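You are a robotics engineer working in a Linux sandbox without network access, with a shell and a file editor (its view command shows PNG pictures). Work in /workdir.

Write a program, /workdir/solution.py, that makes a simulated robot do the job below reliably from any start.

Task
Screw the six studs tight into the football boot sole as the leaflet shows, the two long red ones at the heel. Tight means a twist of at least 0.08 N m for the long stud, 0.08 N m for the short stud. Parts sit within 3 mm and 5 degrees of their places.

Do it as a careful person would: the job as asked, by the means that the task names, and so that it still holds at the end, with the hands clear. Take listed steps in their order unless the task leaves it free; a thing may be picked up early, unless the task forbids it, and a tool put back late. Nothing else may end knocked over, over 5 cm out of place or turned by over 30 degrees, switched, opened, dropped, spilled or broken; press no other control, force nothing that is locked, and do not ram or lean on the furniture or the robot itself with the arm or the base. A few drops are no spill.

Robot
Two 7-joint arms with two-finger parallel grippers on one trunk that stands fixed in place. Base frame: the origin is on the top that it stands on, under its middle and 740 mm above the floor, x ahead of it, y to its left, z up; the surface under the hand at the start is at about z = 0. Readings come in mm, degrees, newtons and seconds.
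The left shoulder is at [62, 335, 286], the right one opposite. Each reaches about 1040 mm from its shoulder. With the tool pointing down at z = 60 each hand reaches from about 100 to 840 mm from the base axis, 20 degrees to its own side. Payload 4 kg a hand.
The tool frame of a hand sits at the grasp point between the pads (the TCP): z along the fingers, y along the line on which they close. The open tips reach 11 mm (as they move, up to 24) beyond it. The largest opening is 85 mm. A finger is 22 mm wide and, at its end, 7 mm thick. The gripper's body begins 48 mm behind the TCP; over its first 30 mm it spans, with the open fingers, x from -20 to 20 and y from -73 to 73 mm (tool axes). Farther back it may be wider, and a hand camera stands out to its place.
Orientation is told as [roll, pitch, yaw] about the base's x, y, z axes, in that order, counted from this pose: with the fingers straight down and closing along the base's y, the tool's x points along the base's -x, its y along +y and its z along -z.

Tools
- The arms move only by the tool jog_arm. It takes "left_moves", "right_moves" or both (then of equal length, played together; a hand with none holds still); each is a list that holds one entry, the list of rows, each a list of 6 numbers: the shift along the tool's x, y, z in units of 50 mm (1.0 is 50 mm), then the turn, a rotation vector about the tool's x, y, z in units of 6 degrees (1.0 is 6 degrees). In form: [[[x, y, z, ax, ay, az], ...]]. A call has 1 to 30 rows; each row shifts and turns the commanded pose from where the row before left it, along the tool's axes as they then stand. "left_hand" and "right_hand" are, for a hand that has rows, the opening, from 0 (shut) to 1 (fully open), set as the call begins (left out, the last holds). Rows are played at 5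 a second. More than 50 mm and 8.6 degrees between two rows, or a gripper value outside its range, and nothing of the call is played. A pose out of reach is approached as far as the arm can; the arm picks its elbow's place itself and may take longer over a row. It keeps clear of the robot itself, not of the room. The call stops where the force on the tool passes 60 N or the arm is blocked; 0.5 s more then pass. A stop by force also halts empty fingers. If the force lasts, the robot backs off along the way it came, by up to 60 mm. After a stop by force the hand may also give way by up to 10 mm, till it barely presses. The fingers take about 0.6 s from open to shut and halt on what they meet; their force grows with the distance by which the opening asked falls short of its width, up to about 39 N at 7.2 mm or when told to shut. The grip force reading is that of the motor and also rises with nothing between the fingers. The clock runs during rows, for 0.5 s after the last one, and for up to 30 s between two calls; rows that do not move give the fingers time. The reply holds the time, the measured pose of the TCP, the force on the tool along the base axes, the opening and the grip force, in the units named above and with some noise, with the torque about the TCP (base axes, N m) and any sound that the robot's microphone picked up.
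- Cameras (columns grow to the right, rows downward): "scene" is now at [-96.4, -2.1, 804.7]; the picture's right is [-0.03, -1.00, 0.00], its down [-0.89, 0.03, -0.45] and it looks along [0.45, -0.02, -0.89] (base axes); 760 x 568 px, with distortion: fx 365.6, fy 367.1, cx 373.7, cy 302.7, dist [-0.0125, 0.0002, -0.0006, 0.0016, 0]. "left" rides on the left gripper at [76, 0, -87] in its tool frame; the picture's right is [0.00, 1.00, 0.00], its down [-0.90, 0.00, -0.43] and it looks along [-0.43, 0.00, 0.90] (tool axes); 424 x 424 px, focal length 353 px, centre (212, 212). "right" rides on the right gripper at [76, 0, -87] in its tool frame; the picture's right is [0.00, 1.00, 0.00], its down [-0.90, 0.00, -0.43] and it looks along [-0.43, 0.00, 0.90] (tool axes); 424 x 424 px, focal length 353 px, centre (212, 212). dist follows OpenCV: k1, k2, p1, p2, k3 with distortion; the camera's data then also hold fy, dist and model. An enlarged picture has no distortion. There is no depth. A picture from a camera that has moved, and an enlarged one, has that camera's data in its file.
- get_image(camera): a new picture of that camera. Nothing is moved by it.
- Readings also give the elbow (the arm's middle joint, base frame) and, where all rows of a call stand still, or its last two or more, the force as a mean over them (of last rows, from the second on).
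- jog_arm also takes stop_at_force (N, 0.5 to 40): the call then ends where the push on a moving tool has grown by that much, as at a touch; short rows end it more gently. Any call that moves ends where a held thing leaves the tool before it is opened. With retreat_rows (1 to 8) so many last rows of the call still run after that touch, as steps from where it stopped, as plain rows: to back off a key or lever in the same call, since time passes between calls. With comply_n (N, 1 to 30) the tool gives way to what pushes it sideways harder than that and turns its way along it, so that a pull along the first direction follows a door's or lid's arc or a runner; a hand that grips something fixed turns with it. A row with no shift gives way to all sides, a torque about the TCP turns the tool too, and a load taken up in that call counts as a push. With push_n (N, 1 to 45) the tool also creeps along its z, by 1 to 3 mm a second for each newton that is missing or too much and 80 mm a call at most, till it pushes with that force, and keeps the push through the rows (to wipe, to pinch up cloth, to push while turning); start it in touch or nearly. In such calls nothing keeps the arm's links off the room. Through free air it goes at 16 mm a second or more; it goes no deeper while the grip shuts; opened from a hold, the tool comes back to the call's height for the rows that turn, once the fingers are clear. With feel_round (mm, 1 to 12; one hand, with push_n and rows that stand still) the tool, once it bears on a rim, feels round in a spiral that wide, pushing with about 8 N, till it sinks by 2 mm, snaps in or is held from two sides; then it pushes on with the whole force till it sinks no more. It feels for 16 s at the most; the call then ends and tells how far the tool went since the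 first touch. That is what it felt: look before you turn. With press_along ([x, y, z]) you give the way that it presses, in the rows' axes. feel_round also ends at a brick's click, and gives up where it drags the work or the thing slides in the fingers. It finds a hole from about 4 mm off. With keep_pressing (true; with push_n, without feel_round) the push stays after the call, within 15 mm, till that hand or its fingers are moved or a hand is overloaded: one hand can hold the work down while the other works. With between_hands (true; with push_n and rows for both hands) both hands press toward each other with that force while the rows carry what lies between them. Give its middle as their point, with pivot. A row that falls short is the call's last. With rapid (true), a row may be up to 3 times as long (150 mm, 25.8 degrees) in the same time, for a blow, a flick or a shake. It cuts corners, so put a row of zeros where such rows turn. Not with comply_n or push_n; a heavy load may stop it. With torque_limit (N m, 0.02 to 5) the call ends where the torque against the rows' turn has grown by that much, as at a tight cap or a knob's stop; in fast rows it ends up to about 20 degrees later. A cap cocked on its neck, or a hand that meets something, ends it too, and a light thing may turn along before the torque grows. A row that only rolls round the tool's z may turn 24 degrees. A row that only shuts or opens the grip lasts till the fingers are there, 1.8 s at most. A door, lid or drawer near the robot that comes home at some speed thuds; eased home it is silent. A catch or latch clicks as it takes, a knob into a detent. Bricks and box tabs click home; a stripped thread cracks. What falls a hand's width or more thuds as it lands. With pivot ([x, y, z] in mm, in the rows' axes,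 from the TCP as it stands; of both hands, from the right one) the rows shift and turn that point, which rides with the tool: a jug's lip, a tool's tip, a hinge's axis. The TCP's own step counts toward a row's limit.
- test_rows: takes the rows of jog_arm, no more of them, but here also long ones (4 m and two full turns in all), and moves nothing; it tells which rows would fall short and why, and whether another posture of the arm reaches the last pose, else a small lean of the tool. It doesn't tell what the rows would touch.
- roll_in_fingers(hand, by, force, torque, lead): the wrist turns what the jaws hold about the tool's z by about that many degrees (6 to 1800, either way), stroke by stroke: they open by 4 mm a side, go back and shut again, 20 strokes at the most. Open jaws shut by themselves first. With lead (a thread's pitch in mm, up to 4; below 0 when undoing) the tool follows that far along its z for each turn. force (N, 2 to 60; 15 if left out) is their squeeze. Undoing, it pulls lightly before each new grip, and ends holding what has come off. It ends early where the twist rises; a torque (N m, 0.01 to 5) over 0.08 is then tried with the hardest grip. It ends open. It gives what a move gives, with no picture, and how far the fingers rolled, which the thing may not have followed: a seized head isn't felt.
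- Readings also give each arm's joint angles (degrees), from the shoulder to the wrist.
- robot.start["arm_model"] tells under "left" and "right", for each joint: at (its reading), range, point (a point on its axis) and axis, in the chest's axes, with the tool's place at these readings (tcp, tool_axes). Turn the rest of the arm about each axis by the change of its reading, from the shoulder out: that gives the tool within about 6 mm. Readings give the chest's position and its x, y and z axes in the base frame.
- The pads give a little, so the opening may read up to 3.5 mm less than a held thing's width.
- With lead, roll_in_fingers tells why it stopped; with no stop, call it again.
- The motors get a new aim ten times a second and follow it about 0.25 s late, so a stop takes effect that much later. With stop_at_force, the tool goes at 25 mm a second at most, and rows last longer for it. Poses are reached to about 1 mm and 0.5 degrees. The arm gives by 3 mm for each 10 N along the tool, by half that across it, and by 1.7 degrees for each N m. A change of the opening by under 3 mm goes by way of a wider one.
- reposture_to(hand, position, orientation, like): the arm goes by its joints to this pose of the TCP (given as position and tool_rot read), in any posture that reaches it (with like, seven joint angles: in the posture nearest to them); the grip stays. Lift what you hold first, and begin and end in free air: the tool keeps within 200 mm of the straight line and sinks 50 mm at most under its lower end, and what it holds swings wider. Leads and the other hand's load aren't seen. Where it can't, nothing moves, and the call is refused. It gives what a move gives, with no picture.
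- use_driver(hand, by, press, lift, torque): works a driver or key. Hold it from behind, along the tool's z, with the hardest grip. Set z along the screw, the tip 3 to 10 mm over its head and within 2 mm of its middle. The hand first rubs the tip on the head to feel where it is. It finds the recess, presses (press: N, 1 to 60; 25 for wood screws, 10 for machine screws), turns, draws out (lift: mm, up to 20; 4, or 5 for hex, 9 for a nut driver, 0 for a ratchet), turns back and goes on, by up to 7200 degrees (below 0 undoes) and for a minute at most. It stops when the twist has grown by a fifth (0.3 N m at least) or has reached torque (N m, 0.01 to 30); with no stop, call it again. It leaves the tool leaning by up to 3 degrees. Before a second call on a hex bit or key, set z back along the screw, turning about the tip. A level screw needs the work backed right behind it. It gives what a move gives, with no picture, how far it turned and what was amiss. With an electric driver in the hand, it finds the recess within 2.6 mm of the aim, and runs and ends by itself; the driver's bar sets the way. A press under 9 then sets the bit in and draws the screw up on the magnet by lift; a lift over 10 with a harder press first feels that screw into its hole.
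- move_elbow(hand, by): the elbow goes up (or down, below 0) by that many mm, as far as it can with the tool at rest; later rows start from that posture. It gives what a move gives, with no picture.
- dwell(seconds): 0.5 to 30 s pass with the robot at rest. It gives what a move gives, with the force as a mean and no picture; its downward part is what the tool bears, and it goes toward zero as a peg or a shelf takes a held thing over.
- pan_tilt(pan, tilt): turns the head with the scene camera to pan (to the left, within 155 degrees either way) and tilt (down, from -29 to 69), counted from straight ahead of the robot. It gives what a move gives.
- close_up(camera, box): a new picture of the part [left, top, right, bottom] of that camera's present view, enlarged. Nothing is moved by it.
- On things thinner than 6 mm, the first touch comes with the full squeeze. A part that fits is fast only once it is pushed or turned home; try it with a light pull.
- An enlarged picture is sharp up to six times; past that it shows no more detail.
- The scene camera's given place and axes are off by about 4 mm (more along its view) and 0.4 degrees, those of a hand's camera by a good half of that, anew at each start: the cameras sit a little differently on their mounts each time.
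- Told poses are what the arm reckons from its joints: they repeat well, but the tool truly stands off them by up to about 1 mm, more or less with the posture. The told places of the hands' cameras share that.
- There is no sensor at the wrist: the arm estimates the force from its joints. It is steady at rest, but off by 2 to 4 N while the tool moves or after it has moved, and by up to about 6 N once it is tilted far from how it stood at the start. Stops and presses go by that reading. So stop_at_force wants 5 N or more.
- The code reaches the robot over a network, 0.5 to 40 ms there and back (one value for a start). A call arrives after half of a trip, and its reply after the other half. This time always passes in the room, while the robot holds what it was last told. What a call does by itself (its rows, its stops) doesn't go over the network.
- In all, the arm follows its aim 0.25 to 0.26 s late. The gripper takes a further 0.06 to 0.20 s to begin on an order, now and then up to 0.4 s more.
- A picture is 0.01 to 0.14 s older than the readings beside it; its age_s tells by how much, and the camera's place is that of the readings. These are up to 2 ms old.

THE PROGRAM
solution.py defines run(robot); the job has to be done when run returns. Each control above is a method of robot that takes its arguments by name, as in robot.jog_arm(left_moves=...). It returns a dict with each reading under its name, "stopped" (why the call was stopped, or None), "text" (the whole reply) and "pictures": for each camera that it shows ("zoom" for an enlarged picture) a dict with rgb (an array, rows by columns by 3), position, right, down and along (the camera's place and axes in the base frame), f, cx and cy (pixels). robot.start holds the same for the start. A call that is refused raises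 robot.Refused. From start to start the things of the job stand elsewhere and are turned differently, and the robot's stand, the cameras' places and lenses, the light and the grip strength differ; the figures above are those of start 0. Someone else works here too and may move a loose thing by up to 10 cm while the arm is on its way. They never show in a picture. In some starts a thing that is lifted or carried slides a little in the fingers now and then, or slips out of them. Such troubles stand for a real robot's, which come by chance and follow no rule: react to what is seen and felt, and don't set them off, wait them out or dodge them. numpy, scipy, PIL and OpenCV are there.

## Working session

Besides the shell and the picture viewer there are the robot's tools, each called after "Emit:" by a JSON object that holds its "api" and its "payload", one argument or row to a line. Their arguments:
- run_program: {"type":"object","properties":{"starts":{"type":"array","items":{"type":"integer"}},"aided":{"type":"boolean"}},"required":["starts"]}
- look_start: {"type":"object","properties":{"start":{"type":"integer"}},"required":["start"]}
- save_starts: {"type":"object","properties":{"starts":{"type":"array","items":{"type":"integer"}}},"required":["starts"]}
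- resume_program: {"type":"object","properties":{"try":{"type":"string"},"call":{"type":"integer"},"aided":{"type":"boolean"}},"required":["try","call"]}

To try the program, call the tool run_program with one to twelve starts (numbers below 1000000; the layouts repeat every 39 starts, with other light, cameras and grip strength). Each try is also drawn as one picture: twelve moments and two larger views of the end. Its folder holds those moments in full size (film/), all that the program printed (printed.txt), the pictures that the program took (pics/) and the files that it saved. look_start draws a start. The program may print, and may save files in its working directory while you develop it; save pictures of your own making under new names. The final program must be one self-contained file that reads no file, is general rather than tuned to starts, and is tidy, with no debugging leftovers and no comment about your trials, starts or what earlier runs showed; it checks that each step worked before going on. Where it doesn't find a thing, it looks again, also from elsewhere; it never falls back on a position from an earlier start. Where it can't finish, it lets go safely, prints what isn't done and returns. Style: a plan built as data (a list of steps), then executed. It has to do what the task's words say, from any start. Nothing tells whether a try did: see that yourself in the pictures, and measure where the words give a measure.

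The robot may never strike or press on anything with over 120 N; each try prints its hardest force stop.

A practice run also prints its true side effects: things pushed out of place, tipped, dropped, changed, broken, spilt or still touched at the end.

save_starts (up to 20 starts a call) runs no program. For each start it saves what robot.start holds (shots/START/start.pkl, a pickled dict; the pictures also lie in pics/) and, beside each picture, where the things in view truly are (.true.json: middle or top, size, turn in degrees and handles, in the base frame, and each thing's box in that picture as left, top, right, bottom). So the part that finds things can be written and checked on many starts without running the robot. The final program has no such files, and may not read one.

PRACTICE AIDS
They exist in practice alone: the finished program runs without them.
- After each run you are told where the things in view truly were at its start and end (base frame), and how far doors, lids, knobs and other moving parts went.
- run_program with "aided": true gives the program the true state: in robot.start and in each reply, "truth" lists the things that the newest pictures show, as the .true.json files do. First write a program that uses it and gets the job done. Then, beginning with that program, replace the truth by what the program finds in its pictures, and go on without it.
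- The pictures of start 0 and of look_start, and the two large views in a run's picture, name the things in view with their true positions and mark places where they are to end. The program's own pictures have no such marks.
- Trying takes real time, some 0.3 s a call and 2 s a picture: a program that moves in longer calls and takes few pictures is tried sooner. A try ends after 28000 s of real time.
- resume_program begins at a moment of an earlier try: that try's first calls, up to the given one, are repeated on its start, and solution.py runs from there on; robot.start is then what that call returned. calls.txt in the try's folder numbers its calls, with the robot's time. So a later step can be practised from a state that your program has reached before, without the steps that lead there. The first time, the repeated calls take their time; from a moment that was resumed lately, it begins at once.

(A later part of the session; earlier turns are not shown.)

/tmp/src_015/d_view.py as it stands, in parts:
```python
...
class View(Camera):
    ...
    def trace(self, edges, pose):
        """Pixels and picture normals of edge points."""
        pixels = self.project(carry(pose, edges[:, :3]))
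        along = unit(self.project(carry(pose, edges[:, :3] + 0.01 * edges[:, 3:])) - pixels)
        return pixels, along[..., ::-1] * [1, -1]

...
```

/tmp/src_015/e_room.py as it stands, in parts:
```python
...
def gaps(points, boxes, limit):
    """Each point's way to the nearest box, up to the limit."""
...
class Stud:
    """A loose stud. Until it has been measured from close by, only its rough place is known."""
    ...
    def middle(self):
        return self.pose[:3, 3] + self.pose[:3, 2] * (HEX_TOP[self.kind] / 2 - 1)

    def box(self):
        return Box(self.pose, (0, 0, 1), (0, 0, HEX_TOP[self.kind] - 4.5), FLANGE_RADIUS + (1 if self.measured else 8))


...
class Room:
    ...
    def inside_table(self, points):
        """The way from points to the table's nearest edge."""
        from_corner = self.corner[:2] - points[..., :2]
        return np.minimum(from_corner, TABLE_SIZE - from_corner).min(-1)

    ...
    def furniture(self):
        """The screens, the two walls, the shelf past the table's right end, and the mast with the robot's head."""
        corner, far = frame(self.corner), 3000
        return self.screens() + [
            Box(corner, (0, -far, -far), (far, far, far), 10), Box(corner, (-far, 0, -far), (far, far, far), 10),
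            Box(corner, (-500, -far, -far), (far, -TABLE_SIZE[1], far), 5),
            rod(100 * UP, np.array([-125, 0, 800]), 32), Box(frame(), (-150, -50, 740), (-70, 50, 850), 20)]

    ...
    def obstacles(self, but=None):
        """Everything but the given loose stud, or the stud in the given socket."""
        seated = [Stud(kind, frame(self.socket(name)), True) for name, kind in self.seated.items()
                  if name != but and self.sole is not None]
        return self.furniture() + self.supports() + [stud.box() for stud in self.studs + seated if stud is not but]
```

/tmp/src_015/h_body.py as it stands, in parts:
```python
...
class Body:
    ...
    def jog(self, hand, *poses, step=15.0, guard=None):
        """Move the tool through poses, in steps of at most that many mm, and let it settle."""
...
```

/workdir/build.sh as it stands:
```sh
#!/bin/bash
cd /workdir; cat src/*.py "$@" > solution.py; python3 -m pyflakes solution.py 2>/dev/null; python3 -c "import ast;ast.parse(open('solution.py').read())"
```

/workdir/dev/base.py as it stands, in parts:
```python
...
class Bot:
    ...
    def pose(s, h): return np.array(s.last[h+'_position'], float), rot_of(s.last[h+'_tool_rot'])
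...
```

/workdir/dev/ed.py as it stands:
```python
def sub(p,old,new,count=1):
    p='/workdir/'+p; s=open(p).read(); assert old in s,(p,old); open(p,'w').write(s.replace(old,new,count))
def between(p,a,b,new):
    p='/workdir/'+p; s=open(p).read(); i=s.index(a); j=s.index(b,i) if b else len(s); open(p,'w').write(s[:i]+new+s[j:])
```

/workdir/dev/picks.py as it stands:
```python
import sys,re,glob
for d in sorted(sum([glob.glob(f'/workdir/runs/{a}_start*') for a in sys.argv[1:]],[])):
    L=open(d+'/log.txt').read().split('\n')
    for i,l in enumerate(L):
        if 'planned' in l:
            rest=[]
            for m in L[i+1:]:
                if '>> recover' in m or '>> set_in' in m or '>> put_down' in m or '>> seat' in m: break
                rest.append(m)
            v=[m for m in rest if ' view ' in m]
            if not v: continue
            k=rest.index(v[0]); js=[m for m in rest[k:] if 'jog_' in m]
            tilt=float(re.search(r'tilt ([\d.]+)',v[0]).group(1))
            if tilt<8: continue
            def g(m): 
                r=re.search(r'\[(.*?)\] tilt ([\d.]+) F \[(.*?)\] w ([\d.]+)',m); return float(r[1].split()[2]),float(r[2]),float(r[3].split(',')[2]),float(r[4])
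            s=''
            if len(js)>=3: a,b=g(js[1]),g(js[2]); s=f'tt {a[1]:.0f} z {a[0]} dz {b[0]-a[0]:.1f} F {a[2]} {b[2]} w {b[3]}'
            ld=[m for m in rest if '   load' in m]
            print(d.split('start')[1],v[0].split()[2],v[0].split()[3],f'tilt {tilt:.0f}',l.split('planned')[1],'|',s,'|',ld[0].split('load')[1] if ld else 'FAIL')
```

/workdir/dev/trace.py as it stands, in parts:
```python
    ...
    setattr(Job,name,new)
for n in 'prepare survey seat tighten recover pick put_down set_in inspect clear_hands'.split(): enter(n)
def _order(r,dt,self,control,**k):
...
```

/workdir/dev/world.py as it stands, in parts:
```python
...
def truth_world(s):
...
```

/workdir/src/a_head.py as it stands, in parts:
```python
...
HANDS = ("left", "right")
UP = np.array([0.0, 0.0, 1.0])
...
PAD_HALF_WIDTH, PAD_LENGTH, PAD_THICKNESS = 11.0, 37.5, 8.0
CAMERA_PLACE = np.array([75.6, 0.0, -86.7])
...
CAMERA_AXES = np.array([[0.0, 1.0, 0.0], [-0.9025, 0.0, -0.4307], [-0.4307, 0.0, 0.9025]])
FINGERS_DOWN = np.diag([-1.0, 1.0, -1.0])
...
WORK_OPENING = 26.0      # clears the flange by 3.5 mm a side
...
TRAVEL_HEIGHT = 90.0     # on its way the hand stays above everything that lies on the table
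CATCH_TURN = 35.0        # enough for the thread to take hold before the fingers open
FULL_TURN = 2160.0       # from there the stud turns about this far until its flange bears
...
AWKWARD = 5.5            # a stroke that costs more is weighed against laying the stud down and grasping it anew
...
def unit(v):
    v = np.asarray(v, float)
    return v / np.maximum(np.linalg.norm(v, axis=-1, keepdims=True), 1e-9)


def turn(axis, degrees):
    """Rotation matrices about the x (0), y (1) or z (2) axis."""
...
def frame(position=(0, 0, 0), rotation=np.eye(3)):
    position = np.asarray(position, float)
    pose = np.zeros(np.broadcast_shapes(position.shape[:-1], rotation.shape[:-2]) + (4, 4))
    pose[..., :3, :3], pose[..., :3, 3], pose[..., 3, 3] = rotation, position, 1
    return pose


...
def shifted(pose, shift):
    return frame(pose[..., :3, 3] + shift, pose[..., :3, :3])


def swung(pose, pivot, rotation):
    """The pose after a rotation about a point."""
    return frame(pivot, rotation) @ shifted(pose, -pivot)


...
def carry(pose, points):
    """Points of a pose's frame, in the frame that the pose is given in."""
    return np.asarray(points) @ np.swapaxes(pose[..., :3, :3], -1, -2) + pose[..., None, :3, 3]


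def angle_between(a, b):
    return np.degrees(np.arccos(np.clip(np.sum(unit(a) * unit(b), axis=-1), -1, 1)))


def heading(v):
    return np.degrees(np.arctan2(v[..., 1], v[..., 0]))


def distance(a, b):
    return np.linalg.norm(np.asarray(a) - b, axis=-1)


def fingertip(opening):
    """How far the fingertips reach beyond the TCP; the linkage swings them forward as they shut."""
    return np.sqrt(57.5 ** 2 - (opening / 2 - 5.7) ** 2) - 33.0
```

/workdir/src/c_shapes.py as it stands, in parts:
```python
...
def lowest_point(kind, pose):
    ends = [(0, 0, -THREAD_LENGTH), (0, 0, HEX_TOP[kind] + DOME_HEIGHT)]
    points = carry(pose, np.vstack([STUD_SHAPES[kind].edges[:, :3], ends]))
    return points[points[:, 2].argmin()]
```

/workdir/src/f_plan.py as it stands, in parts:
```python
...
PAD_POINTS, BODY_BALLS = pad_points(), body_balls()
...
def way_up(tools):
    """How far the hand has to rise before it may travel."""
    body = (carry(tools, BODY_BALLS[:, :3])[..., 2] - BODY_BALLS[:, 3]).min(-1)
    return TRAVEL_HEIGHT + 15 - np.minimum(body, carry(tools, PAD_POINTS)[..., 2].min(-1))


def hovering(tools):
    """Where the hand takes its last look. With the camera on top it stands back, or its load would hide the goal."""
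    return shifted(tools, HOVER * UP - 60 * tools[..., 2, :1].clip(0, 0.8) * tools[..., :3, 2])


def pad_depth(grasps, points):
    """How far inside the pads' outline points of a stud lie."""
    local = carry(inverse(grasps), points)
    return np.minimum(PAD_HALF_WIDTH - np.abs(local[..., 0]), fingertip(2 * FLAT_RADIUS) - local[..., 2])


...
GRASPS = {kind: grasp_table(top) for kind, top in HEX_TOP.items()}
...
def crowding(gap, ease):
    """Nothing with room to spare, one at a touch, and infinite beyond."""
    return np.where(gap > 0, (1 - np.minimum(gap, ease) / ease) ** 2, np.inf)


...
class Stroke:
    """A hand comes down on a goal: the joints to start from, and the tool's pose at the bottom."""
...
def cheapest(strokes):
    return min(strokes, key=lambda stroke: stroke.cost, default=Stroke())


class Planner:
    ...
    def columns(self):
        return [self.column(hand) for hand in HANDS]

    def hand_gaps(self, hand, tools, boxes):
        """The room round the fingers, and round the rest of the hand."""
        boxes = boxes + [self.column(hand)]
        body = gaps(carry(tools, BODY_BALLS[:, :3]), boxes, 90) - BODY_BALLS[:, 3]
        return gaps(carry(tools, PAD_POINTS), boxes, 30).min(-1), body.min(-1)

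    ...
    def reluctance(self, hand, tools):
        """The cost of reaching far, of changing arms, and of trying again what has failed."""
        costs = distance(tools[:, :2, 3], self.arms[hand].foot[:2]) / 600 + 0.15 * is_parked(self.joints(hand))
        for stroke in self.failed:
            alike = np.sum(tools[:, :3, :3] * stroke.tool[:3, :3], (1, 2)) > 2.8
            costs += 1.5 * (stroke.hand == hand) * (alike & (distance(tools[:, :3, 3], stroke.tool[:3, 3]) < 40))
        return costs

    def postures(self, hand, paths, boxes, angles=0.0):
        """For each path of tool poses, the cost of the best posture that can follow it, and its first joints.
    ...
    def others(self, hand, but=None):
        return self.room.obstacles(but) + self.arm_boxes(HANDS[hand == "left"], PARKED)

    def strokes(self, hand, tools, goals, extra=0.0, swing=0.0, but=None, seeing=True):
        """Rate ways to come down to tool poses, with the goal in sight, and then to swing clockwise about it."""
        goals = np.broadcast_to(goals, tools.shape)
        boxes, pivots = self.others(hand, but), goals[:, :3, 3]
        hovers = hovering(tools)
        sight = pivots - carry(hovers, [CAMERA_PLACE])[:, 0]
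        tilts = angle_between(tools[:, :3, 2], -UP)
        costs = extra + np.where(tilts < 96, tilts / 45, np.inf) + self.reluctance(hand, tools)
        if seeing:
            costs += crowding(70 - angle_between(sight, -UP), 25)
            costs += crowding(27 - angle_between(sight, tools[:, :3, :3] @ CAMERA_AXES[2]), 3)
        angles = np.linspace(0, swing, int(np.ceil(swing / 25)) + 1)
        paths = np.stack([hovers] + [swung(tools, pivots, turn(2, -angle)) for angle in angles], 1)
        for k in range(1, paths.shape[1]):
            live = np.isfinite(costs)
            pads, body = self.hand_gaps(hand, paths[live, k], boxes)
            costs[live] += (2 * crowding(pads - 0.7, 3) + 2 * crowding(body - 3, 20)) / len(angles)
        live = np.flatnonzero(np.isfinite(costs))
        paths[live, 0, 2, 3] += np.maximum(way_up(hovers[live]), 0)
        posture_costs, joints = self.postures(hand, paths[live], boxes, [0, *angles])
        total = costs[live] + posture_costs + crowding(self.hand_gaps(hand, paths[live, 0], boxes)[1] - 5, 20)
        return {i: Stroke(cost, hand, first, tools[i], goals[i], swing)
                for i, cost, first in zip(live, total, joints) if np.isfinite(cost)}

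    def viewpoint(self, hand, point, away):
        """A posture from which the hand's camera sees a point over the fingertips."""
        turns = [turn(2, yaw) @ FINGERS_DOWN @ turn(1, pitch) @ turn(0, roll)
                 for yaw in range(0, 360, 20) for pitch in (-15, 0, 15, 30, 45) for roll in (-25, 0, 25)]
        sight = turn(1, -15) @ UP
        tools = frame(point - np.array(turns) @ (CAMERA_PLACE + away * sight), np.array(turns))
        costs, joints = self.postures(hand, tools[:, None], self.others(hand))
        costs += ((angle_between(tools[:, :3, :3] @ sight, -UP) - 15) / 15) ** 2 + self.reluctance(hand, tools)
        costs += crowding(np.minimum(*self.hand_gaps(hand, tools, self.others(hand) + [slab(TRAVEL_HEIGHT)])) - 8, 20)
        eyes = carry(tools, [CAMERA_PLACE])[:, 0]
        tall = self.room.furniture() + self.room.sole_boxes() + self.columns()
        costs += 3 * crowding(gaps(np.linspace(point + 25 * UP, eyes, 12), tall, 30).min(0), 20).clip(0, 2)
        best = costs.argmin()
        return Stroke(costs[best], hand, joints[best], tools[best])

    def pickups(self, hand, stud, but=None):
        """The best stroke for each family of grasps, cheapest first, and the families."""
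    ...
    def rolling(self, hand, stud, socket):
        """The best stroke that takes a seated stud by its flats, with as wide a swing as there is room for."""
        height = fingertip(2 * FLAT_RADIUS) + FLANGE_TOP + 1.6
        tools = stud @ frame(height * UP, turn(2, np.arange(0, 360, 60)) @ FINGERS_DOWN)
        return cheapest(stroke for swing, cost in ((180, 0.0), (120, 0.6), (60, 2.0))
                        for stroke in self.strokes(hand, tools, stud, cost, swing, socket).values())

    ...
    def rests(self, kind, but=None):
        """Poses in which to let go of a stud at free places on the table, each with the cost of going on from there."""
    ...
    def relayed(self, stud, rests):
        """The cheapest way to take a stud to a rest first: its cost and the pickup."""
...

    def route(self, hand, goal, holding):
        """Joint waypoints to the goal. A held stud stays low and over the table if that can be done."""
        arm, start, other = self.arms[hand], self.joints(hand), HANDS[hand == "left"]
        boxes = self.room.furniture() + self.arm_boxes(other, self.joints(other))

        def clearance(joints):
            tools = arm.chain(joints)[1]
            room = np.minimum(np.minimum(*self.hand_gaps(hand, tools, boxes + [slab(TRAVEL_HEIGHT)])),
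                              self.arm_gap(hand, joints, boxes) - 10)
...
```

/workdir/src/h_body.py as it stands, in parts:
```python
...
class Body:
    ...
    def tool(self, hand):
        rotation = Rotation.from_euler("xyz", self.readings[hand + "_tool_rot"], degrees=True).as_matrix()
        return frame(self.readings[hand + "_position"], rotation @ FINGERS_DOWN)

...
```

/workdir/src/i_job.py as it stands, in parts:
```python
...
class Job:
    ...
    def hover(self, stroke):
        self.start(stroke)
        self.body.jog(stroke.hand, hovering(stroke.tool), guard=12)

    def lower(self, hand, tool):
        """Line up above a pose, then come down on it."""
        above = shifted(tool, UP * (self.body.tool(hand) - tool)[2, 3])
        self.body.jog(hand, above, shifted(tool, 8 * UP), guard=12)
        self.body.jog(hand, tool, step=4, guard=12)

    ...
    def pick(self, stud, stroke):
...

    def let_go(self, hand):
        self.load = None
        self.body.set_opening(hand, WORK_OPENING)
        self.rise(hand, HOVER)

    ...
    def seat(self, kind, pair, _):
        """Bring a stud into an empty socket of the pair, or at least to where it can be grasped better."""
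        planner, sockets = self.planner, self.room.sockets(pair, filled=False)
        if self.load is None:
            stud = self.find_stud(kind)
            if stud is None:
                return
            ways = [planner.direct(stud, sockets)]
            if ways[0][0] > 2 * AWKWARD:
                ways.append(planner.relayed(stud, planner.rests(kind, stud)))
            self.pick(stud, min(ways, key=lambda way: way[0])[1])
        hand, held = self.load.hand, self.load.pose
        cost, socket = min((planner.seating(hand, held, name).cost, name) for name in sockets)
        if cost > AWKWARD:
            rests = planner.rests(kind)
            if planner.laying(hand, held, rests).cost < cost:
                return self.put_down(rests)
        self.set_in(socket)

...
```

```bash
cd /workdir && cat > /tmp/e4.py <<'E'
exec(open('/workdir/dev/ed.py').read())
between('src/f_plan.py','    def strokes(','    def viewpoint(','''    def strokes(self, hand, tools, goals, extra=0.0, swing=0.0, slides=np.zeros(3), but=None, seeing=True):
        """Rate ways to come down to tool poses, with the goal in sight, and then to swing clockwise or to slide."""
        goals, hovers = np.broadcast_to(goals, tools.shape), hovering(tools)
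        boxes, pivots = self.others(hand, but), goals[:, :3, 3]
        sight = pivots - carry(hovers, [CAMERA_PLACE])[:, 0]
        tilts = angle_between(tools[:, :3, 2], -UP)
        costs = extra + np.where(tilts < 96, tilts / 45, np.inf) + self.reluctance(hand, tools)
        if seeing:
            costs += crowding(70 - angle_between(sight, -UP), 25)
            costs += crowding(27 - angle_between(sight, tools[:, :3, :3] @ CAMERA_AXES[2]), 3)
        shares = np.linspace(0, 1, int(np.ceil(swing / 25 + distance(slides, 0).max() / 15)) + 1)
        paths = np.stack([hovers] + [shifted(swung(tools, pivots, turn(2, -share * swing)), share * slides)
                                     for share in shares], 1)
        for k in range(1, paths.shape[1]):
            live = np.isfinite(costs)
            pads, body = self.hand_gaps(hand, paths[live, k], boxes)
            costs[live] += (2 * crowding(pads - 0.7, 3) + 2 * crowding(body - 3, 20)) / len(shares)
        live = np.flatnonzero(np.isfinite(costs))
        paths[live, 0, 2, 3] += np.maximum(way_up(hovers[live]), 0)
        posture_costs, joints = self.postures(hand, paths[live], boxes, [0, *shares * swing])
        total = costs[live] + posture_costs + crowding(self.hand_gaps(hand, paths[live, 0], boxes)[1] - 5, 20)
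        return {i: Stroke(cost, hand, first, tools[i], goals[i], swing)
                for i, cost, first in zip(live, total, joints) if np.isfinite(cost)}

''')
sub('src/f_plan.py','''    def route(self''','''    def nudging(self, hand, stud):
        """The best stroke that pushes a stud into the open with the back of a finger; its goal is where it gets to."""
        choices = itertools.product(range(0, 360, 15), (0, 180), (-50, -25, 0, 25, 50), (-25, 0, 25), (-4, 0, 4), (-6, 2))
        yaw, flip, pitch, roll, aside, height = np.array(list(choices)).T
        across, along = np.moveaxis(turn(2, yaw)[:, :, :2], 2, 0)
        tools = frame(stud.middle + aside[:, None] * across - 15 * along,
                      turn(2, yaw) @ turn(0, roll) @ FINGERS_DOWN @ turn(1, pitch))
        tools = tools @ frame([0, -WORK_OPENING / 2 - PAD_THICKNESS, -fingertip(WORK_OPENING)], turn(2, flip))
        tools[:, 2, 3] += stud.middle[2] + height - carry(tools, PAD_POINTS)[..., 2].min(1)
        track = stud.middle + np.linspace(0.2, 1, 5)[:, None, None] * PUSH * along
        things = self.room.obstacles(stud) + self.columns()
        room = gaps(track, [box for box in things if box.pose[2, 3] + box.half[2] > stud.middle[2] - 4], 60)
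        extra = (crowding(room.min(0) - 5, 5) + 6 * crowding(room[-1], 60)
                 + 8 * crowding(gaps(track[-1], self.columns(), 200), 200)
                 + crowding(self.room.inside_table(track[-1]) - 30, 60)
                 + 2 * crowding(pad_depth(tools, [stud.middle])[:, 0] + 5, 9))
        goals = shifted(stud.pose, PUSH * along)
        return cheapest(self.strokes(hand, tools, goals, extra, 0, (PUSH + 5) * along, stud, False).values())

    def route(self''')
sub('src/f_plan.py','self.strokes(hand, tools, stud, cost, swing, socket)','self.strokes(hand, tools, stud, cost, swing, but=socket)')
sub('src/a_head.py','CATCH_TURN = ','PUSH = 45.0              # a stud that lies too close to something is pushed this far\nCATCH_TURN = ')
sub('src/i_job.py','''    def let_go(self''','''    def nudge(self, stud):
        """Push a stud that no grasp can reach into the open."""
        stroke = cheapest(self.planner.nudging(hand, stud) for hand in HANDS)
        self.hover(stroke)
        self.lower(stroke.hand, stroke.tool)
        way = stroke.goal[:3, 3] - stud.pose[:3, 3]
        stud.pose, stud.measured = stroke.goal, False
        self.body.jog(stroke.hand, shifted(stroke.tool, way + 5 * unit(way)), shifted(stroke.tool, way), step=4, guard=10)

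    def let_go(self''')
sub('src/i_job.py','''            if ways[0][0] > 2 * AWKWARD:
                ways.append(planner.relayed(stud, planner.rests(kind, stud)))
            self.pick(stud, min(ways, key=lambda way: way[0])[1])
''','''            if ways[0][0] > 1.5 * AWKWARD:
                ways.append(planner.relayed(stud, planner.rests(kind, stud)))
            cost, pickup = min(ways, key=lambda way: way[0])
            if not np.isfinite(cost):
                return self.nudge(stud)
            self.pick(stud, pickup)
''')
sub('dev/trace.py','pick put_down','pick nudge put_down')
E
python3 /tmp/e4.py; cat > /tmp/t3.py <<'E'
__name__='x'
exec(open('/workdir/dev/complete.py').read())
for f in sorted(glob.glob('/tmp/bad_*.pkl')):
    s,st=pickle.load(open(f,'rb')); room,P,J,d=truth_world(s); room.studs=[Stud(k,p,True) for k,p in st]; stud=room.studs[-1]
    out=f'{s} {stud.kind} {stud.middle.round()}'
    for it in range(4):
        t0=time.time(); n=cheapest(P.nudging(h,stud) for h in HANDS)
        if n.hand is None: out+=' NONE'; break
        p=n.goal.copy(); p[2,3]+=room.height(p[None,:3,3])[0]-lowest_point(stud.kind,p)[2]; stud.pose=p
        k=[len(P.pickups(h,stud)) for h in HANDS]
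        out+=f' -> {n.hand[0]} {n.cost:.1f} tt {angle_between(n.tool[:3,2],-UP):.0f} {stud.middle.round()} {k} {time.time()-t0:.0f}s'
        if sum(k): break
    print(out,flush=True)
E
timeout 560 python3 /tmp/t3.py
```

```text
0 short [  96. -312.   10.] NONE
11 short [  85. -332.    9.] NONE
11 short [ 134. -340.    9.] -> r 7.5 tt 54 [ 146. -383.    9.] [0, 0] 0s -> r 5.0 tt 54 [ 157. -427.    9.] [0, 0] 0s -> r 3.0 tt 54 [ 189. -459.    9.] [0, 0] 1s -> r 2.4 tt 54 [ 228. -481.    9.] [0, 0] 1s
22 short [495. 478.   9.] -> l 3.9 tt 25 [483. 435.   9.] [17, 6] 0s
22 short [ 160. -357.    9.] -> r 4.7 tt 54 [ 182. -396.    9.] [0, 0] 0s -> r 2.8 tt 35 [ 214. -428.    9.] [0, 0] 1s -> r 1.7 tt 35 [ 253. -450.    9.] [3, 0] 1s
22 short [274. 313.   9.] -> l 1.8 tt 35 [296. 275.   9.] [18, 36] 1s
24 short [116. 382.   9.] -> l 7.1 tt 54 [104. 425.   9.] [2, 0] 0s
31 short [251. -55.   9.] -> r 1.6 tt 25 [239. -11.   9.] [42, 35] 1s
33 short [387. 403.  18.] -> l 1.4 tt 25 [410. 364.   9.] [30, 10] 1s
34 long [ 277. -301.    9.] -> r 1.7 tt 25 [ 309. -269.    9.] [36, 25] 1s
38 long [163. 547.   9.] -> l 4.6 tt 25 [163. 592.   9.] [1, 0] 0s
38 short [287. 522.  18.] -> l 2.9 tt 25 [310. 561.  18.] [22, 3] 0s
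4 short [162. -89.   9.] -> r 1.9 tt 35 [130. -57.   9.] [29, 11] 1s
6 short [267. -75.   9.] -> r 1.8 tt 25 [299. -43.   9.] [38, 41] 1s
6 short [206. 470.  18.] -> l 2.8 tt 35 [228. 432.  18.] [7, 13] 1s
8 short [ 126. -350.    9.] -> r 8.6 tt 54 [ 126. -395.    9.] [1, 1] 0s
8 short [154. 339.   9.] -> r 6.2 tt 25 [165. 382.   9.] [0, 0] 0s -> r 6.4 tt 25 [188. 421.   9.] [0, 0] 0s -> l 5.0 tt 35 [220. 453.   9.] [0, 0] 0s -> l 1.9 tt 35 [259. 475.   9.] [0, 0] 0s
```

```bash
cd /workdir && cat > /tmp/t4.py <<'E'
__name__='x'
exec(open('/workdir/dev/complete.py').read())
def why(P,room,stud,hand):
    grasps,costs,fam=GRASPS[stud.kind]; tools=stud.pose@grasps; live=np.flatnonzero(tools[:,2,2]<-.25)
    boxes=room.obstacles(stud); r=gaps(carry(tools[live],PAD_POINTS),boxes,4).min(1); live=live[r>.7]; n1=len(live)
    T=tools[live]; b=P.others(hand,stud); pads,body=P.hand_gaps(hand,T,b); T=T[(body>3)]; n2=len(T)
    H=hovering(T); sight=stud.pose[:3,3]-carry(H,[CAMERA_PLACE])[:,0]; T=T[(angle_between(sight,-UP)<70)&(angle_between(sight,T[:,:3,:3]@CAMERA_AXES[2])<27)]; n3=len(T)
    H=hovering(T); H[:,2,3]+=np.maximum(way_up(H),0)
    c,_=P.postures(hand,np.stack([H,T],1),b,[0,0]); c2,_=P.postures(hand,T[:,None],b,[0])
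    return n1,n2,n3,np.isfinite(c2).sum(),np.isfinite(c).sum()
for s,p in ((8,(259,475)),(8,(220,453)),(11,(228,-481)),(22,(214,-428))):
  for f in sorted(glob.glob(f'/tmp/bad_{s}_*.pkl')):
    _,st=pickle.load(open(f,'rb')); room,P,J,d=truth_world(s); room.studs=[Stud(k,q,True) for k,q in st]; stud=room.studs[-1]
    if abs(stud.pose[1,3]-p[1])>150 or stud.pose[2,2]>0 or stud.pose[0,3]>200: continue
    stud.pose=shifted(stud.pose,np.r_[p-stud.middle[:2],0])
    print(s,p,heading(stud.pose[:3,2]).round(),[b[:2,3] for b in room.boards],[why(P,room,stud,h) for h in HANDS])
# open table map
room,P,J,d=truth_world(8); room.boards=[]; room.sole=None; room.studs=[]
for x in (140,180,220,260,300):
    row=[]
    for y in (-460,-400,-335,-270,-200,-120,0):
        n=0
        for az in range(0,360,45):
            R=turn(2,az)@turn(1,102)@turn(2,90); stud=Stud('short',frame([x,y,9.4],R),True)
            n+=bool(P.pickups('right',stud) or P.pickups('left',stud))
        row.append(n)
    print(x,row,flush=True)
E
timeout 560 python3 /tmp/t4.py
```

```text
8 (259, 475) 48.0 [array([ 298., -352.]), array([300., 315.])] [(94, 7, 7, np.int64(0), np.int64(0)), (94, 7, 7, np.int64(0), np.int64(0))]
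8 (220, 453) 48.0 [array([ 298., -352.]), array([300., 315.])] [(88, 16, 16, np.int64(0), np.int64(0)), (88, 16, 16, np.int64(0), np.int64(0))]
11 (228, -481) 127.0 [array([ 350., -227.]), array([308., 428.])] [(94, 21, 21, np.int64(0), np.int64(0)), (94, 22, 22, np.int64(0), np.int64(0))]
22 (214, -428) -55.0 [array([ 337., -238.]), array([308., 428.])] [(94, 41, 41, np.int64(0), np.int64(0)), (94, 41, 41, np.int64(0), np.int64(0))]
140 [8, 8, 4, 8, 8, 8, 6]
180 [8, 8, 8, 8, 8, 8, 8]
220 [8, 8, 8, 8, 8, 8, 8]
260 [8, 8, 8, 8, 8, 8, 8]
300 [8, 8, 8, 8, 8, 8, 8]
```

```bash
cd /workdir && python3 - <<'E'
exec(open('/workdir/dev/ed.py').read())
sub('src/f_plan.py','gaps(track[-1], self.columns(), 200)','gaps(track[-1], self.columns() + self.room.furniture(), 200)')
E
./build.sh dev/trace.py && awk 'length>120{print FILENAME": "FNR}' src/*.py
```

```text
src/f_plan.py: 301
src/i_job.py: 278
```

Emit:
{"api": "run_program", "payload": {
  "starts": [1,6,15,33],
  "aided": true
}}

```text
start 1: the program ran to its end; ended at 4061 s after 1845 calls; force stops 0; side effects: none; picture: runs/017_start1/film.png
truly, at the start (base frame, mm): boot sole middle [243.0, 131.0, 29.0], turned 166.0 degrees; long stud middle [373.0, -326.0, 18.0], turned -53.0 degrees; long stud middle [230.0, 473.0, 21.0], turned -24.0 degrees; short stud middle [286.0, 300.0, 9.0], turned -38.0 degrees; short stud middle [182.0, -152.0, 10.0], turned -151.0 degrees; short stud middle [443.0, 429.0, 10.0], turned 156.0 degrees; short stud middle [165.0, -319.0, 10.0], turned -93.0 degrees; studding leaflet middle [622.0, 415.0, 133.0], turned -93.0 degrees; stud board middle [298.0, 445.0, 11.0], turned -95.0 degrees; second stud board middle [339.0, -298.0, 11.0], turned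 -57.0 degrees
truly, at the end (base frame, mm): boot sole middle [243.0, 131.0, 29.0], turned 166.0 degrees; long stud middle [335.0, 87.0, 65.0], turned -41.0 degrees; long stud middle [345.0, 126.0, 65.0], turned -2.0 degrees; short stud middle [150.0, 122.0, 62.0], turned 30.0 degrees; short stud middle [204.0, 118.0, 62.0], turned -130.0 degrees; short stud middle [218.0, 171.0, 62.0], turned 180.0 degrees
While trying to set in the first heel stud: the right arm did not arrive: stopped (right hand): the held thing left the tool; the commanded pose is now the measured one.
While trying to tighten the first heel stud: the left elbow has wandered.
While trying to set in the second middle stud: the stud is not where it was.
While trying to set in the second toe stud: no hand can get there.
While trying to set in the second toe stud: the right arm has no free way.
While trying to set in the second toe stud: no hand can get there.
While trying to set in the second toe stud: the left arm has no free way.
While trying to set in the second toe stud: no hand can get there.
While trying to set in the second toe stud: the left arm has no free way.
While trying to set in the second toe stud: no hand can get there.
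While trying to set in the second toe stud: no hand can get there.
While trying to set in the second toe stud: no hand can get there.
While trying to set in the second toe stud: no hand can get there.
While trying to set in the second toe stud: the left arm has no free way.
While trying to set in the second toe stud: the stud is not where it was.
Not done: set in the second toe stud; tighten the second toe stud.
end 4061.5 ['heel 1', 'heel 2', 'middle 1', 'middle 2', 'toe 2'] 189 MB 305 cpu

start 6: the program ran to its end; ended at 2066 s after 567 calls; force stops 0; side effects: none; picture: runs/017_start6/film.png
truly, at the start (base frame, mm): boot sole middle [238.0, 120.0, 29.0], turned -103.0 degrees; long stud middle [329.0, -267.0, 21.0], turned -109.0 degrees; short stud middle [190.0, 312.0, 10.0], turned 25.0 degrees; short stud middle [300.0, -116.0, 18.0], turned -161.0 degrees; short stud middle [231.0, 485.0, 19.0], turned -111.0 degrees; short stud middle [131.0, -276.0, 10.0], turned 45.0 degrees; studding leaflet middle [557.0, 393.0, 133.0], turned -95.0 degrees; stud board middle [227.0, 500.0, 11.0], turned -116.0 degrees; second stud board middle [281.0, -197.0, 11.0], turned -108.0 degrees
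truly, at the end (base frame, mm): boot sole middle [238.0, 120.0, 29.0], turned -103.0 degrees; long stud middle [240.0, 222.0, 65.0], turned -130.0 degrees; long stud middle [279.0, 213.0, 65.0], turned 50.0 degrees; short stud middle [198.0, 93.0, 62.0], turned 60.0 degrees; short stud middle [252.0, 81.0, 62.0], turned 40.0 degrees; short stud middle [192.0, 40.0, 62.0], turned -22.0 degrees; short stud middle [250.0, 27.0, 62.0], turned 40.0 degrees
While trying to tighten the second middle stud: the left elbow has wandered.
While trying to tighten the first toe stud: the left elbow has wandered.
While trying to tighten the second toe stud: the left elbow has wandered.
All six studs are tight.
end 2066.4 ['heel 1', 'heel 2', 'middle 1', 'middle 2', 'toe 1', 'toe 2'] 200 MB 48 cpu

start 15: the program ran to its end; ended at 1747 s after 508 calls; force stops 0; side effects: none; picture: runs/017_start15/film.png
truly, at the start (base frame, mm): boot sole middle [243.0, -40.0, 29.0], turned 14.0 degrees; long stud middle [428.0, -432.0, 12.0], turned -81.0 degrees; long stud middle [215.0, 355.0, 12.0], turned -166.0 degrees; short stud middle [211.0, 136.0, 19.0], turned 144.0 degrees; short stud middle [252.0, -322.0, 10.0], turned 43.0 degrees; short stud middle [299.0, 188.0, 19.0], turned -102.0 degrees; short stud middle [221.0, -494.0, 19.0], turned 36.0 degrees; second stud board middle [296.0, -463.0, 11.0], turned -99.0 degrees; studding leaflet middle [588.0, 114.0, 133.0], turned -96.0 degrees
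truly, at the end (base frame, mm): boot sole middle [243.0, -40.0, 29.0], turned 14.0 degrees; long stud middle [151.0, -84.0, 65.0], turned -9.0 degrees; long stud middle [141.0, -45.0, 65.0], turned -52.0 degrees; short stud middle [271.0, -9.0, 62.0], turned 120.0 degrees; short stud middle [335.0, -44.0, 62.0], turned -170.0 degrees; short stud middle [320.0, 13.0, 62.0], turned -170.0 degrees; short stud middle [285.0, -63.0, 62.0], turned 10.0 degrees
While trying to tighten the second heel stud: the left elbow has wandered.
All six studs are tight.
end 1746.6 ['heel 1', 'heel 2', 'middle 1', 'middle 2', 'toe 1', 'toe 2'] 185 MB 52 cpu

start 33: the program ran to its end; ended at 2227 s after 761 calls; force stops 0; side effects: none; picture: runs/017_start33/film.png
truly, at the start (base frame, mm): boot sole middle [344.0, 155.0, 29.0], turned -73.0 degrees; long stud middle [422.0, -234.0, 12.0], turned -113.0 degrees; long stud middle [222.0, 542.0, 12.0], turned 11.0 degrees; short stud middle [433.0, -119.0, 9.0], turned 106.0 degrees; short stud middle [357.0, 479.0, 19.0], turned 109.0 degrees; short stud middle [349.0, -289.0, 19.0], turned -54.0 degrees; studding leaflet middle [618.0, 327.0, 133.0], turned -91.0 degrees; stud board middle [371.0, 475.0, 11.0], turned -74.0 degrees; second stud board middle [295.0, -189.0, 11.0], turned -90.0 degrees
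truly, at the end (base frame, mm): boot sole middle [344.0, 154.0, 29.0], turned -73.0 degrees; long stud middle [294.0, 244.0, 65.0], turned -70.0 degrees; long stud middle [333.0, 256.0, 65.0], turned -97.0 degrees; short stud middle [323.0, 111.0, 62.0], turned -30.0 degrees; short stud middle [401.0, 80.0, 62.0], turned 139.0 degrees; short stud middle [376.0, 128.0, 62.0], turned 39.0 degrees; short stud middle [344.0, 63.0, 62.0], turned -20.0 degrees
While trying to set in the first heel stud: the right arm did not arrive: stopped (right hand): the held thing left the tool; the commanded pose is now the measured one.
While trying to set in the second heel stud: the left arm did not arrive: stopped (left hand): the held thing left the tool; the commanded pose is now the measured one.
While trying to set in the second heel stud: the left hand was stopped: stopped in row 5 (left hand): the held thing left the tool; the commanded pose is now the measured one.
While trying to set in the second middle stud: the stud slipped out of the fingers.
While trying to tighten the first toe stud: the left elbow has wandered.
While trying to set in the second toe stud: the right hand was stopped: stopped in row 5 (right hand): the held thing left the tool; the commanded pose is now the measured one.
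While trying to set in the second toe stud: the right hand was stopped: stopped in row 6 (right hand): the held thing left the tool; the commanded pose is now the measured one.
While trying to set in the second toe stud: the stud is not where it was.
All six studs are tight.
end 2227.0 ['heel 1', 'heel 2', 'middle 1', 'middle 2', 'toe 1', 'toe 2'] 200 MB 120 cpu
```

```bash
cd /workdir; python3 dev/picks.py 017; grep -n -m1 -B42 -A3 'wandered' runs/017_start6/log.txt | cut -c1-250
```

```text
1 11 long tilt 99  right 4.2 [-14.55   0.    23.99] slant 80.0 spin 0.0 | tt 17 z 37.1 dz 2.1 F 2.3 8.7 w 15.6 |  [-15.26  -0.69  26.41] slant 82.8 side 1.0
1 58 long tilt 98  right 5.9 [-0.31  0.   29.27] slant -35.0 spin 60.0 | tt 61 z 23.5 dz -0.1 F -0.6 1.9 w 16.8 |  [-0.05  0.07 29.12] slant -37.6 side 0.3
1 101 short tilt 102  right 3.9 [-14.74   0.    18.83] slant 100.0 spin 60.0 | tt 2 z 27.7 dz -0.1 F 2.8 1.5 w 16.8 |  [-15.71  -0.05  19.08] slant 100.2 side 0.2
1 106 short tilt 35  left 3.0 [-3.02  0.   28.65] slant -15.0 spin 30.0 | tt 21 z 33.4 dz 0.1 F -0.5 -0.1 w 14.9 |  [-2.85  0.04 29.2 ] slant -14.8 side 0.1
1 568 short tilt 77  left 8.4 [-1.96 -0.   29.07] slant -30.0 spin 60.0 | tt 48 z 130.5 dz 679.4 F 1.4 0.2 w 25.7 | FAIL
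15 60 short tilt 180  right 4.5 [-6.21 -0.   19.41] slant 160.0 spin 30.0 | tt 20 z 31.0 dz 0.0 F 2.1 3.1 w 18.8 |  [-7.03 -0.1  20.41] slant 160.0 side -0.8
15 65 short tilt 102  right 3.5 [-14.74  -0.    18.83] slant 100.0 spin 0.0 | tt 2 z 27.7 dz 0.0 F 2.8 3.4 w 16.8 |  [-14.7    0.18  18.54] slant 100.1 side -0.2
15 70 short tilt 36  right 2.7 [ 5.39  0.   28.47] slant 10.0 spin 30.0 | tt 26 z 33.2 dz -0.1 F 2.9 2.0 w 14.8 |  [ 4.81  0.03 28.99] slant 9.6 side -0.2
33 19 long tilt 179  left 4.4 [ 0.3   0.   19.46] slant -150.0 spin 30.0 | tt 30 z 35.8 dz 0.1 F -0.6 -0.5 w 18.8 |  [-0.01 -0.1  20.73] slant -150.8 side -0.7
33 25 long tilt 99  left 2.4 [-14.59   0.    19.18] slant 95.0 spin 60.0 | tt 3 z 27.4 dz -0.1 F 0.1 0.2 w 16.8 |  [-14.16  -0.06  18.87] slant 95.3 side 0.1
33 30 long tilt 36  left 2.2 [-3.12  0.   29.89] slant 30.0 spin 30.0 | tt 10 z 33.8 dz 0.2 F 0.0 0.0 w 14.8 |  [-3.12  0.04 30.06] slant 30.0 side 0.6
33 41 long tilt 99  left 4.3 [-14.59  -0.    19.18] slant 95.0 spin 60.0 | tt 3 z 27.3 dz 0.2 F 0.7 0.4 w 16.8 |  [-14.1   -0.06  18.91] slant 95.8 side 0.0
33 49 long tilt 94  left 6.3 [19.26 -0.   17.46] slant -110.0 spin 30.0 | tt 19 z 30.8 dz -0.1 F -0.2 -0.3 w 14.8 |  [18.13 -0.01 17.95] slant -109.8 side 0.7
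33 57 long tilt 98  left 6.1 [ 1.68 -0.   29.59] slant -40.0 spin 60.0 | tt 58 z 22.9 dz 0.5 F 0.0 0.4 w 16.8 |  [ 1.36  0.02 29.98] slant -39.4 side -0.2
33 87 short tilt 180  left 6.0 [ 0.46 -0.   19.59] slant -130.0 spin 30.0 | tt 50 z 26.9 dz -0.1 F -1.5 0.1 w 18.8 |  [ 0.38 -0.18 20.57] slant -131.5 side -0.0
33 93 short tilt 102  left 3.6 [-14.74   0.    18.83] slant 100.0 spin 60.0 | tt 2 z 28.6 dz -0.9 F -1.0 -1.2 w 16.8 |  [-14.68   0.08  18.52] slant 100.6 side 0.2
33 98 short tilt 36  left 2.9 [-12.15   0.    27.87] slant 35.0 spin 30.0 | tt 9 z 32.6 dz -0.1 F -1.5 -1.5 w 14.8 |  [-12.43   0.04  27.68] slant 35.0 side 0.3
33 125 short tilt 102  right 3.7 [-14.74   0.    18.83] slant 100.0 spin 60.0 | tt 2 z 27.8 dz 0.0 F 1.1 0.8 w 16.8 |  [-14.77   0.2   14.58] slant 90.0 side -0.5
33 133 short tilt 36  right 3.3 [-7.    0.   27.97] slant -0.0 spin 30.0 | tt 36 z 32.6 dz -0.1 F 1.0 0.8 w 14.8 |  [-7.21  0.08 28.08] slant 0.9 side 0.1
33 151 short tilt 95  left 3.1 [-14.74   0.    18.83] slant 100.0 spin 60.0 |  | FAIL
33 162 short tilt 35  left 8.0 [-1.46  0.   29.94] slant -30.0 spin 30.0 | tt 24 z 33.2 dz 0.0 F -0.6 -0.5 w 14.8 |  [-1.68 -0.1  30.58] slant -29.5 side 0.7
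6 44 short tilt 102  right 3.5 [-14.68   0.    20.18] slant 95.0 spin 0.0 | tt 7 z 36.7 dz 0.0 F -0.9 -1.6 w 16.8 |  [-14.88  -0.08  19.98] slant 95.1 side 0.2
6 49 short tilt 36  right 2.8 [ 3.02 -0.   28.65] slant 15.0 spin 30.0 | tt 21 z 33.1 dz 0.0 F 1.5 1.0 w 14.8 |  [ 2.66  0.05 29.05] slant 15.4 side 0.0
6 65 short tilt 51  left 3.8 [-13.79   0.    26.95] slant 45.0 spin 0.0 | tt 13 z 41.8 dz 0.0 F 1.3 1.0 w 16.8 |  [-14.28   0.06  27.57] slant 45.1 side -0.1
352- 1019.2    view 50 short 0.60 [400.82  -0.83  48.34] tilt 35.6 az 86 x -171.9 d [ 0.24 -0.63 -0.31] 0.1s
353- 1019.2    load [ 2.66  0.05 29.05] slant 15.4 side 0.0
354- 1019.2 >> set_in middle 2
355- 1019.2    stroke right 1.3 swing 35.0
356- 1021.2    jog_ r [398.9   6.9 134.4] tilt 21.1 F [0.4, 2.9, -0.5] w 14.8 
357- 1022.8    repo r [435.7   3.9 156.2] tilt 21.0 F [0.9, 1.6, -2.6] w 14.8  dq 1 q [56. 39.  5. 83. 18. 67. -4.]
358- 1027.4    repo r [238.5  78.  133.3] tilt 15.2 F [0.4, 2.5, -3.0] w 14.8  dq 1 q [ 76.  27.   0. 110.  22.  39. -82.]
359- 1028.5    jog_ r [237.5  78.2 133.4] tilt 15.7 F [-1.0, 2.3, -2.0] w 14.8 
360- 1028.5    view 51 short 0.63 [247.73  80.12 106.26] tilt 0.6 az -152 x -169.9 d [-0.04  0.18  0.11] 0.1s
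361- 1028.5    load [ 2.67 -0.13 28.95] slant 15.2 side 0.2
362- 1028.5    view 52 socket 0.90 [252.56  80.9   57.86] tilt 0.0 az 43 x -0.0 d [-0.06 -0.02 -0.14] 0.0s
363- 1028.5    view 53 is_socket True middle 2 [0.2  0.14 0.18 0.65 0.16 0.17]
364- 1031.2    jog_ r [243.3  78.7 101.8] tilt 15.1 F [-2.1, 1.2, -2.5] w 14.8 
365- 1032.5    jog_ r [242.7  79.8  94.1] tilt 15.1 F [-0.5, 1.3, -2.0] w 14.8 
366- 1032.5    view 54 short 0.62 [252.83  81.74  66.95] tilt 0.4 az -83 x -169.7 d [0.19 0.02 0.1 ] 0.1s
367- 1032.5    load [ 2.88 -0.12 28.9 ] slant 15.1 side 0.3
368- 1034.4    jog_ r [242.1  79.2  90.2] tilt 15.1 F [-0.3, 1.3, 1.6] w 14.8 
369- 1036.9    jog_ r [242.9  85.4  89.9] tilt 15.2 F [-3.1, -1.5, 3.3] w 14.8 
370- 1038.8    jog_ r [242.9  85.4  89.9] tilt 15.2 F [-1.4, -0.3, -1.0] w 26.0 
371- 1040.2    jog_ r [244.1  84.8 116.4] tilt 15.2 F [-2.3, 2.7, -1.6] w 26.0 
372- 1040.2    view 55 short 0.69 [252.56  80.75  62.8 ] tilt 0.3 az 124 x 35.2 d [-0.01 -0.15  2.3 ] 0.1s
373- 1040.2 >> tighten short middle
374- 1040.2    stroke left 1.0 swing 180
375- 1041.8    jog_ r [243.9  84.7 131.9] tilt 15.2 F [-0.1, 1.5, -1.8] w 26.0 
376- 1045.2    repo r [496.5 -42.  480.5] tilt 28.7 F [-1.0, 1.7, -2.2] w 26.0  dq 3 q [ 43.   9.   8.  72.   5.  71. -53.]
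377- 1048.6    repo r [ 375.8 -329.4  810.1] tilt 59.8 F [-3.9, -1.0, -0.5] w 26.0  dq 1 q [  0. -15.   0.  44.  -0.  91.   0.]
378- 1051.3    repo l [483.5 110.3 452.6] tilt 29.6 F [2.6, 1.4, 1.6] w 25.6  dq 9 q [ 29.   2.   6.  86.  -7.  64. -18.]
379- 1054.1    repo l [251.9  81.2 129.4] tilt 0.2 F [3.4, -1.8, 1.4] w 26.0  dq 0 q [ 76.  18.  30. 126. -14.  39. -36.]
380- 1055.5    jog_ l [253.1  80.6 118.2] tilt 0.3 F [2.2, -1.3, 1.9] w 25.6 
381- 1055.5    view 56 short 0.62 [253.37  80.74  62.58] tilt 0.6 az -155 x 34.7 d [ 0.8  -0.02  2.08] 0.1s
382- 1055.5    stroke left 0.8 swing 180
383- 1056.8    jog_ l [253.2  80.4 130.1] tilt 0.3 F [1.7, -0.1, 0.6] w 26.0 
384- 1058.9    repo l [253.2  80.7 129.5] tilt 0.1 F [2.0, 1.8, 2.3] w 26.0  dq 2 q [ 74.  18.  28. 126. -13.  39. -12.]
385- 1060.2    jog_ l [253.7  80.8 119. ] tilt 0.1 F [1.5, 0.4, 1.8] w 25.6 
386- 1062.1    jog_ l [253.   81.5  98.2] tilt 0.4 F [2.4, 2.1, 2.5] w 25.6 
387- 1063.4    jog_ l [253.   80.   90.8] tilt 0.1 F [1.6, 1.4, 3.0] w 25.6 
388- 1072.7    roll l [251.9  81.3  90.4] tilt 0.2 F [1.3, -0.1, 3.2] w 22.8  fingers rolled: 180.0 strokes: 2 q [ 19.  30. -44. 127.  36.  35. 116.]
389- 1078.4    jog_ l [253.3  80.7  90.6] tilt 0.3 F [2.4, 1.6, 1.7] w 22.8  q [ 56.  23.   6. 128.  -4.  30. -23.]
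390- 1087.4    roll l [253.   80.7  90.1] tilt 0.3 F [3.4, 0.8, 0.6] w 22.8  fingers rolled: 180.0 strokes: 2 q [ 14.  33. -52. 127.  44.  39. 107.]
391- 1093.1    jog_ l [253.5  80.7  90.1] tilt 0.4 F [2.7, 1.0, 1.2] w 22.8  q [ 49.  23.  -3. 128.   2.  29. -28.]
392- 1102.3    roll l [253.   80.8  89.9] tilt 0.2 F [1.6, 1.6, 1.8] w 22.8  fingers rolled: 180.0 strokes: 2 q [ 12.  36. -56. 127.  46.  42. 105.]
393- 1108.0    jog_ l [253.   80.7  89.8] tilt 0.2 F [0.6, 0.4, 0.8] w 22.8  q [ 47.  23.  -6. 128.   4.  29. -31.]
394: 1108.0 !! the left elbow has wandered
395- 1108.0 >> recover
396- 1109.3    jog_ l [253.   80.7  89.8] tilt 0.2 F [0.7, 0.3, 1.0] w 26.0 
397- 1110.9    jog_ l [253.5  81.  130.6] tilt 0.2 F [3.0, -1.0, 3.1] w 26.0 
```

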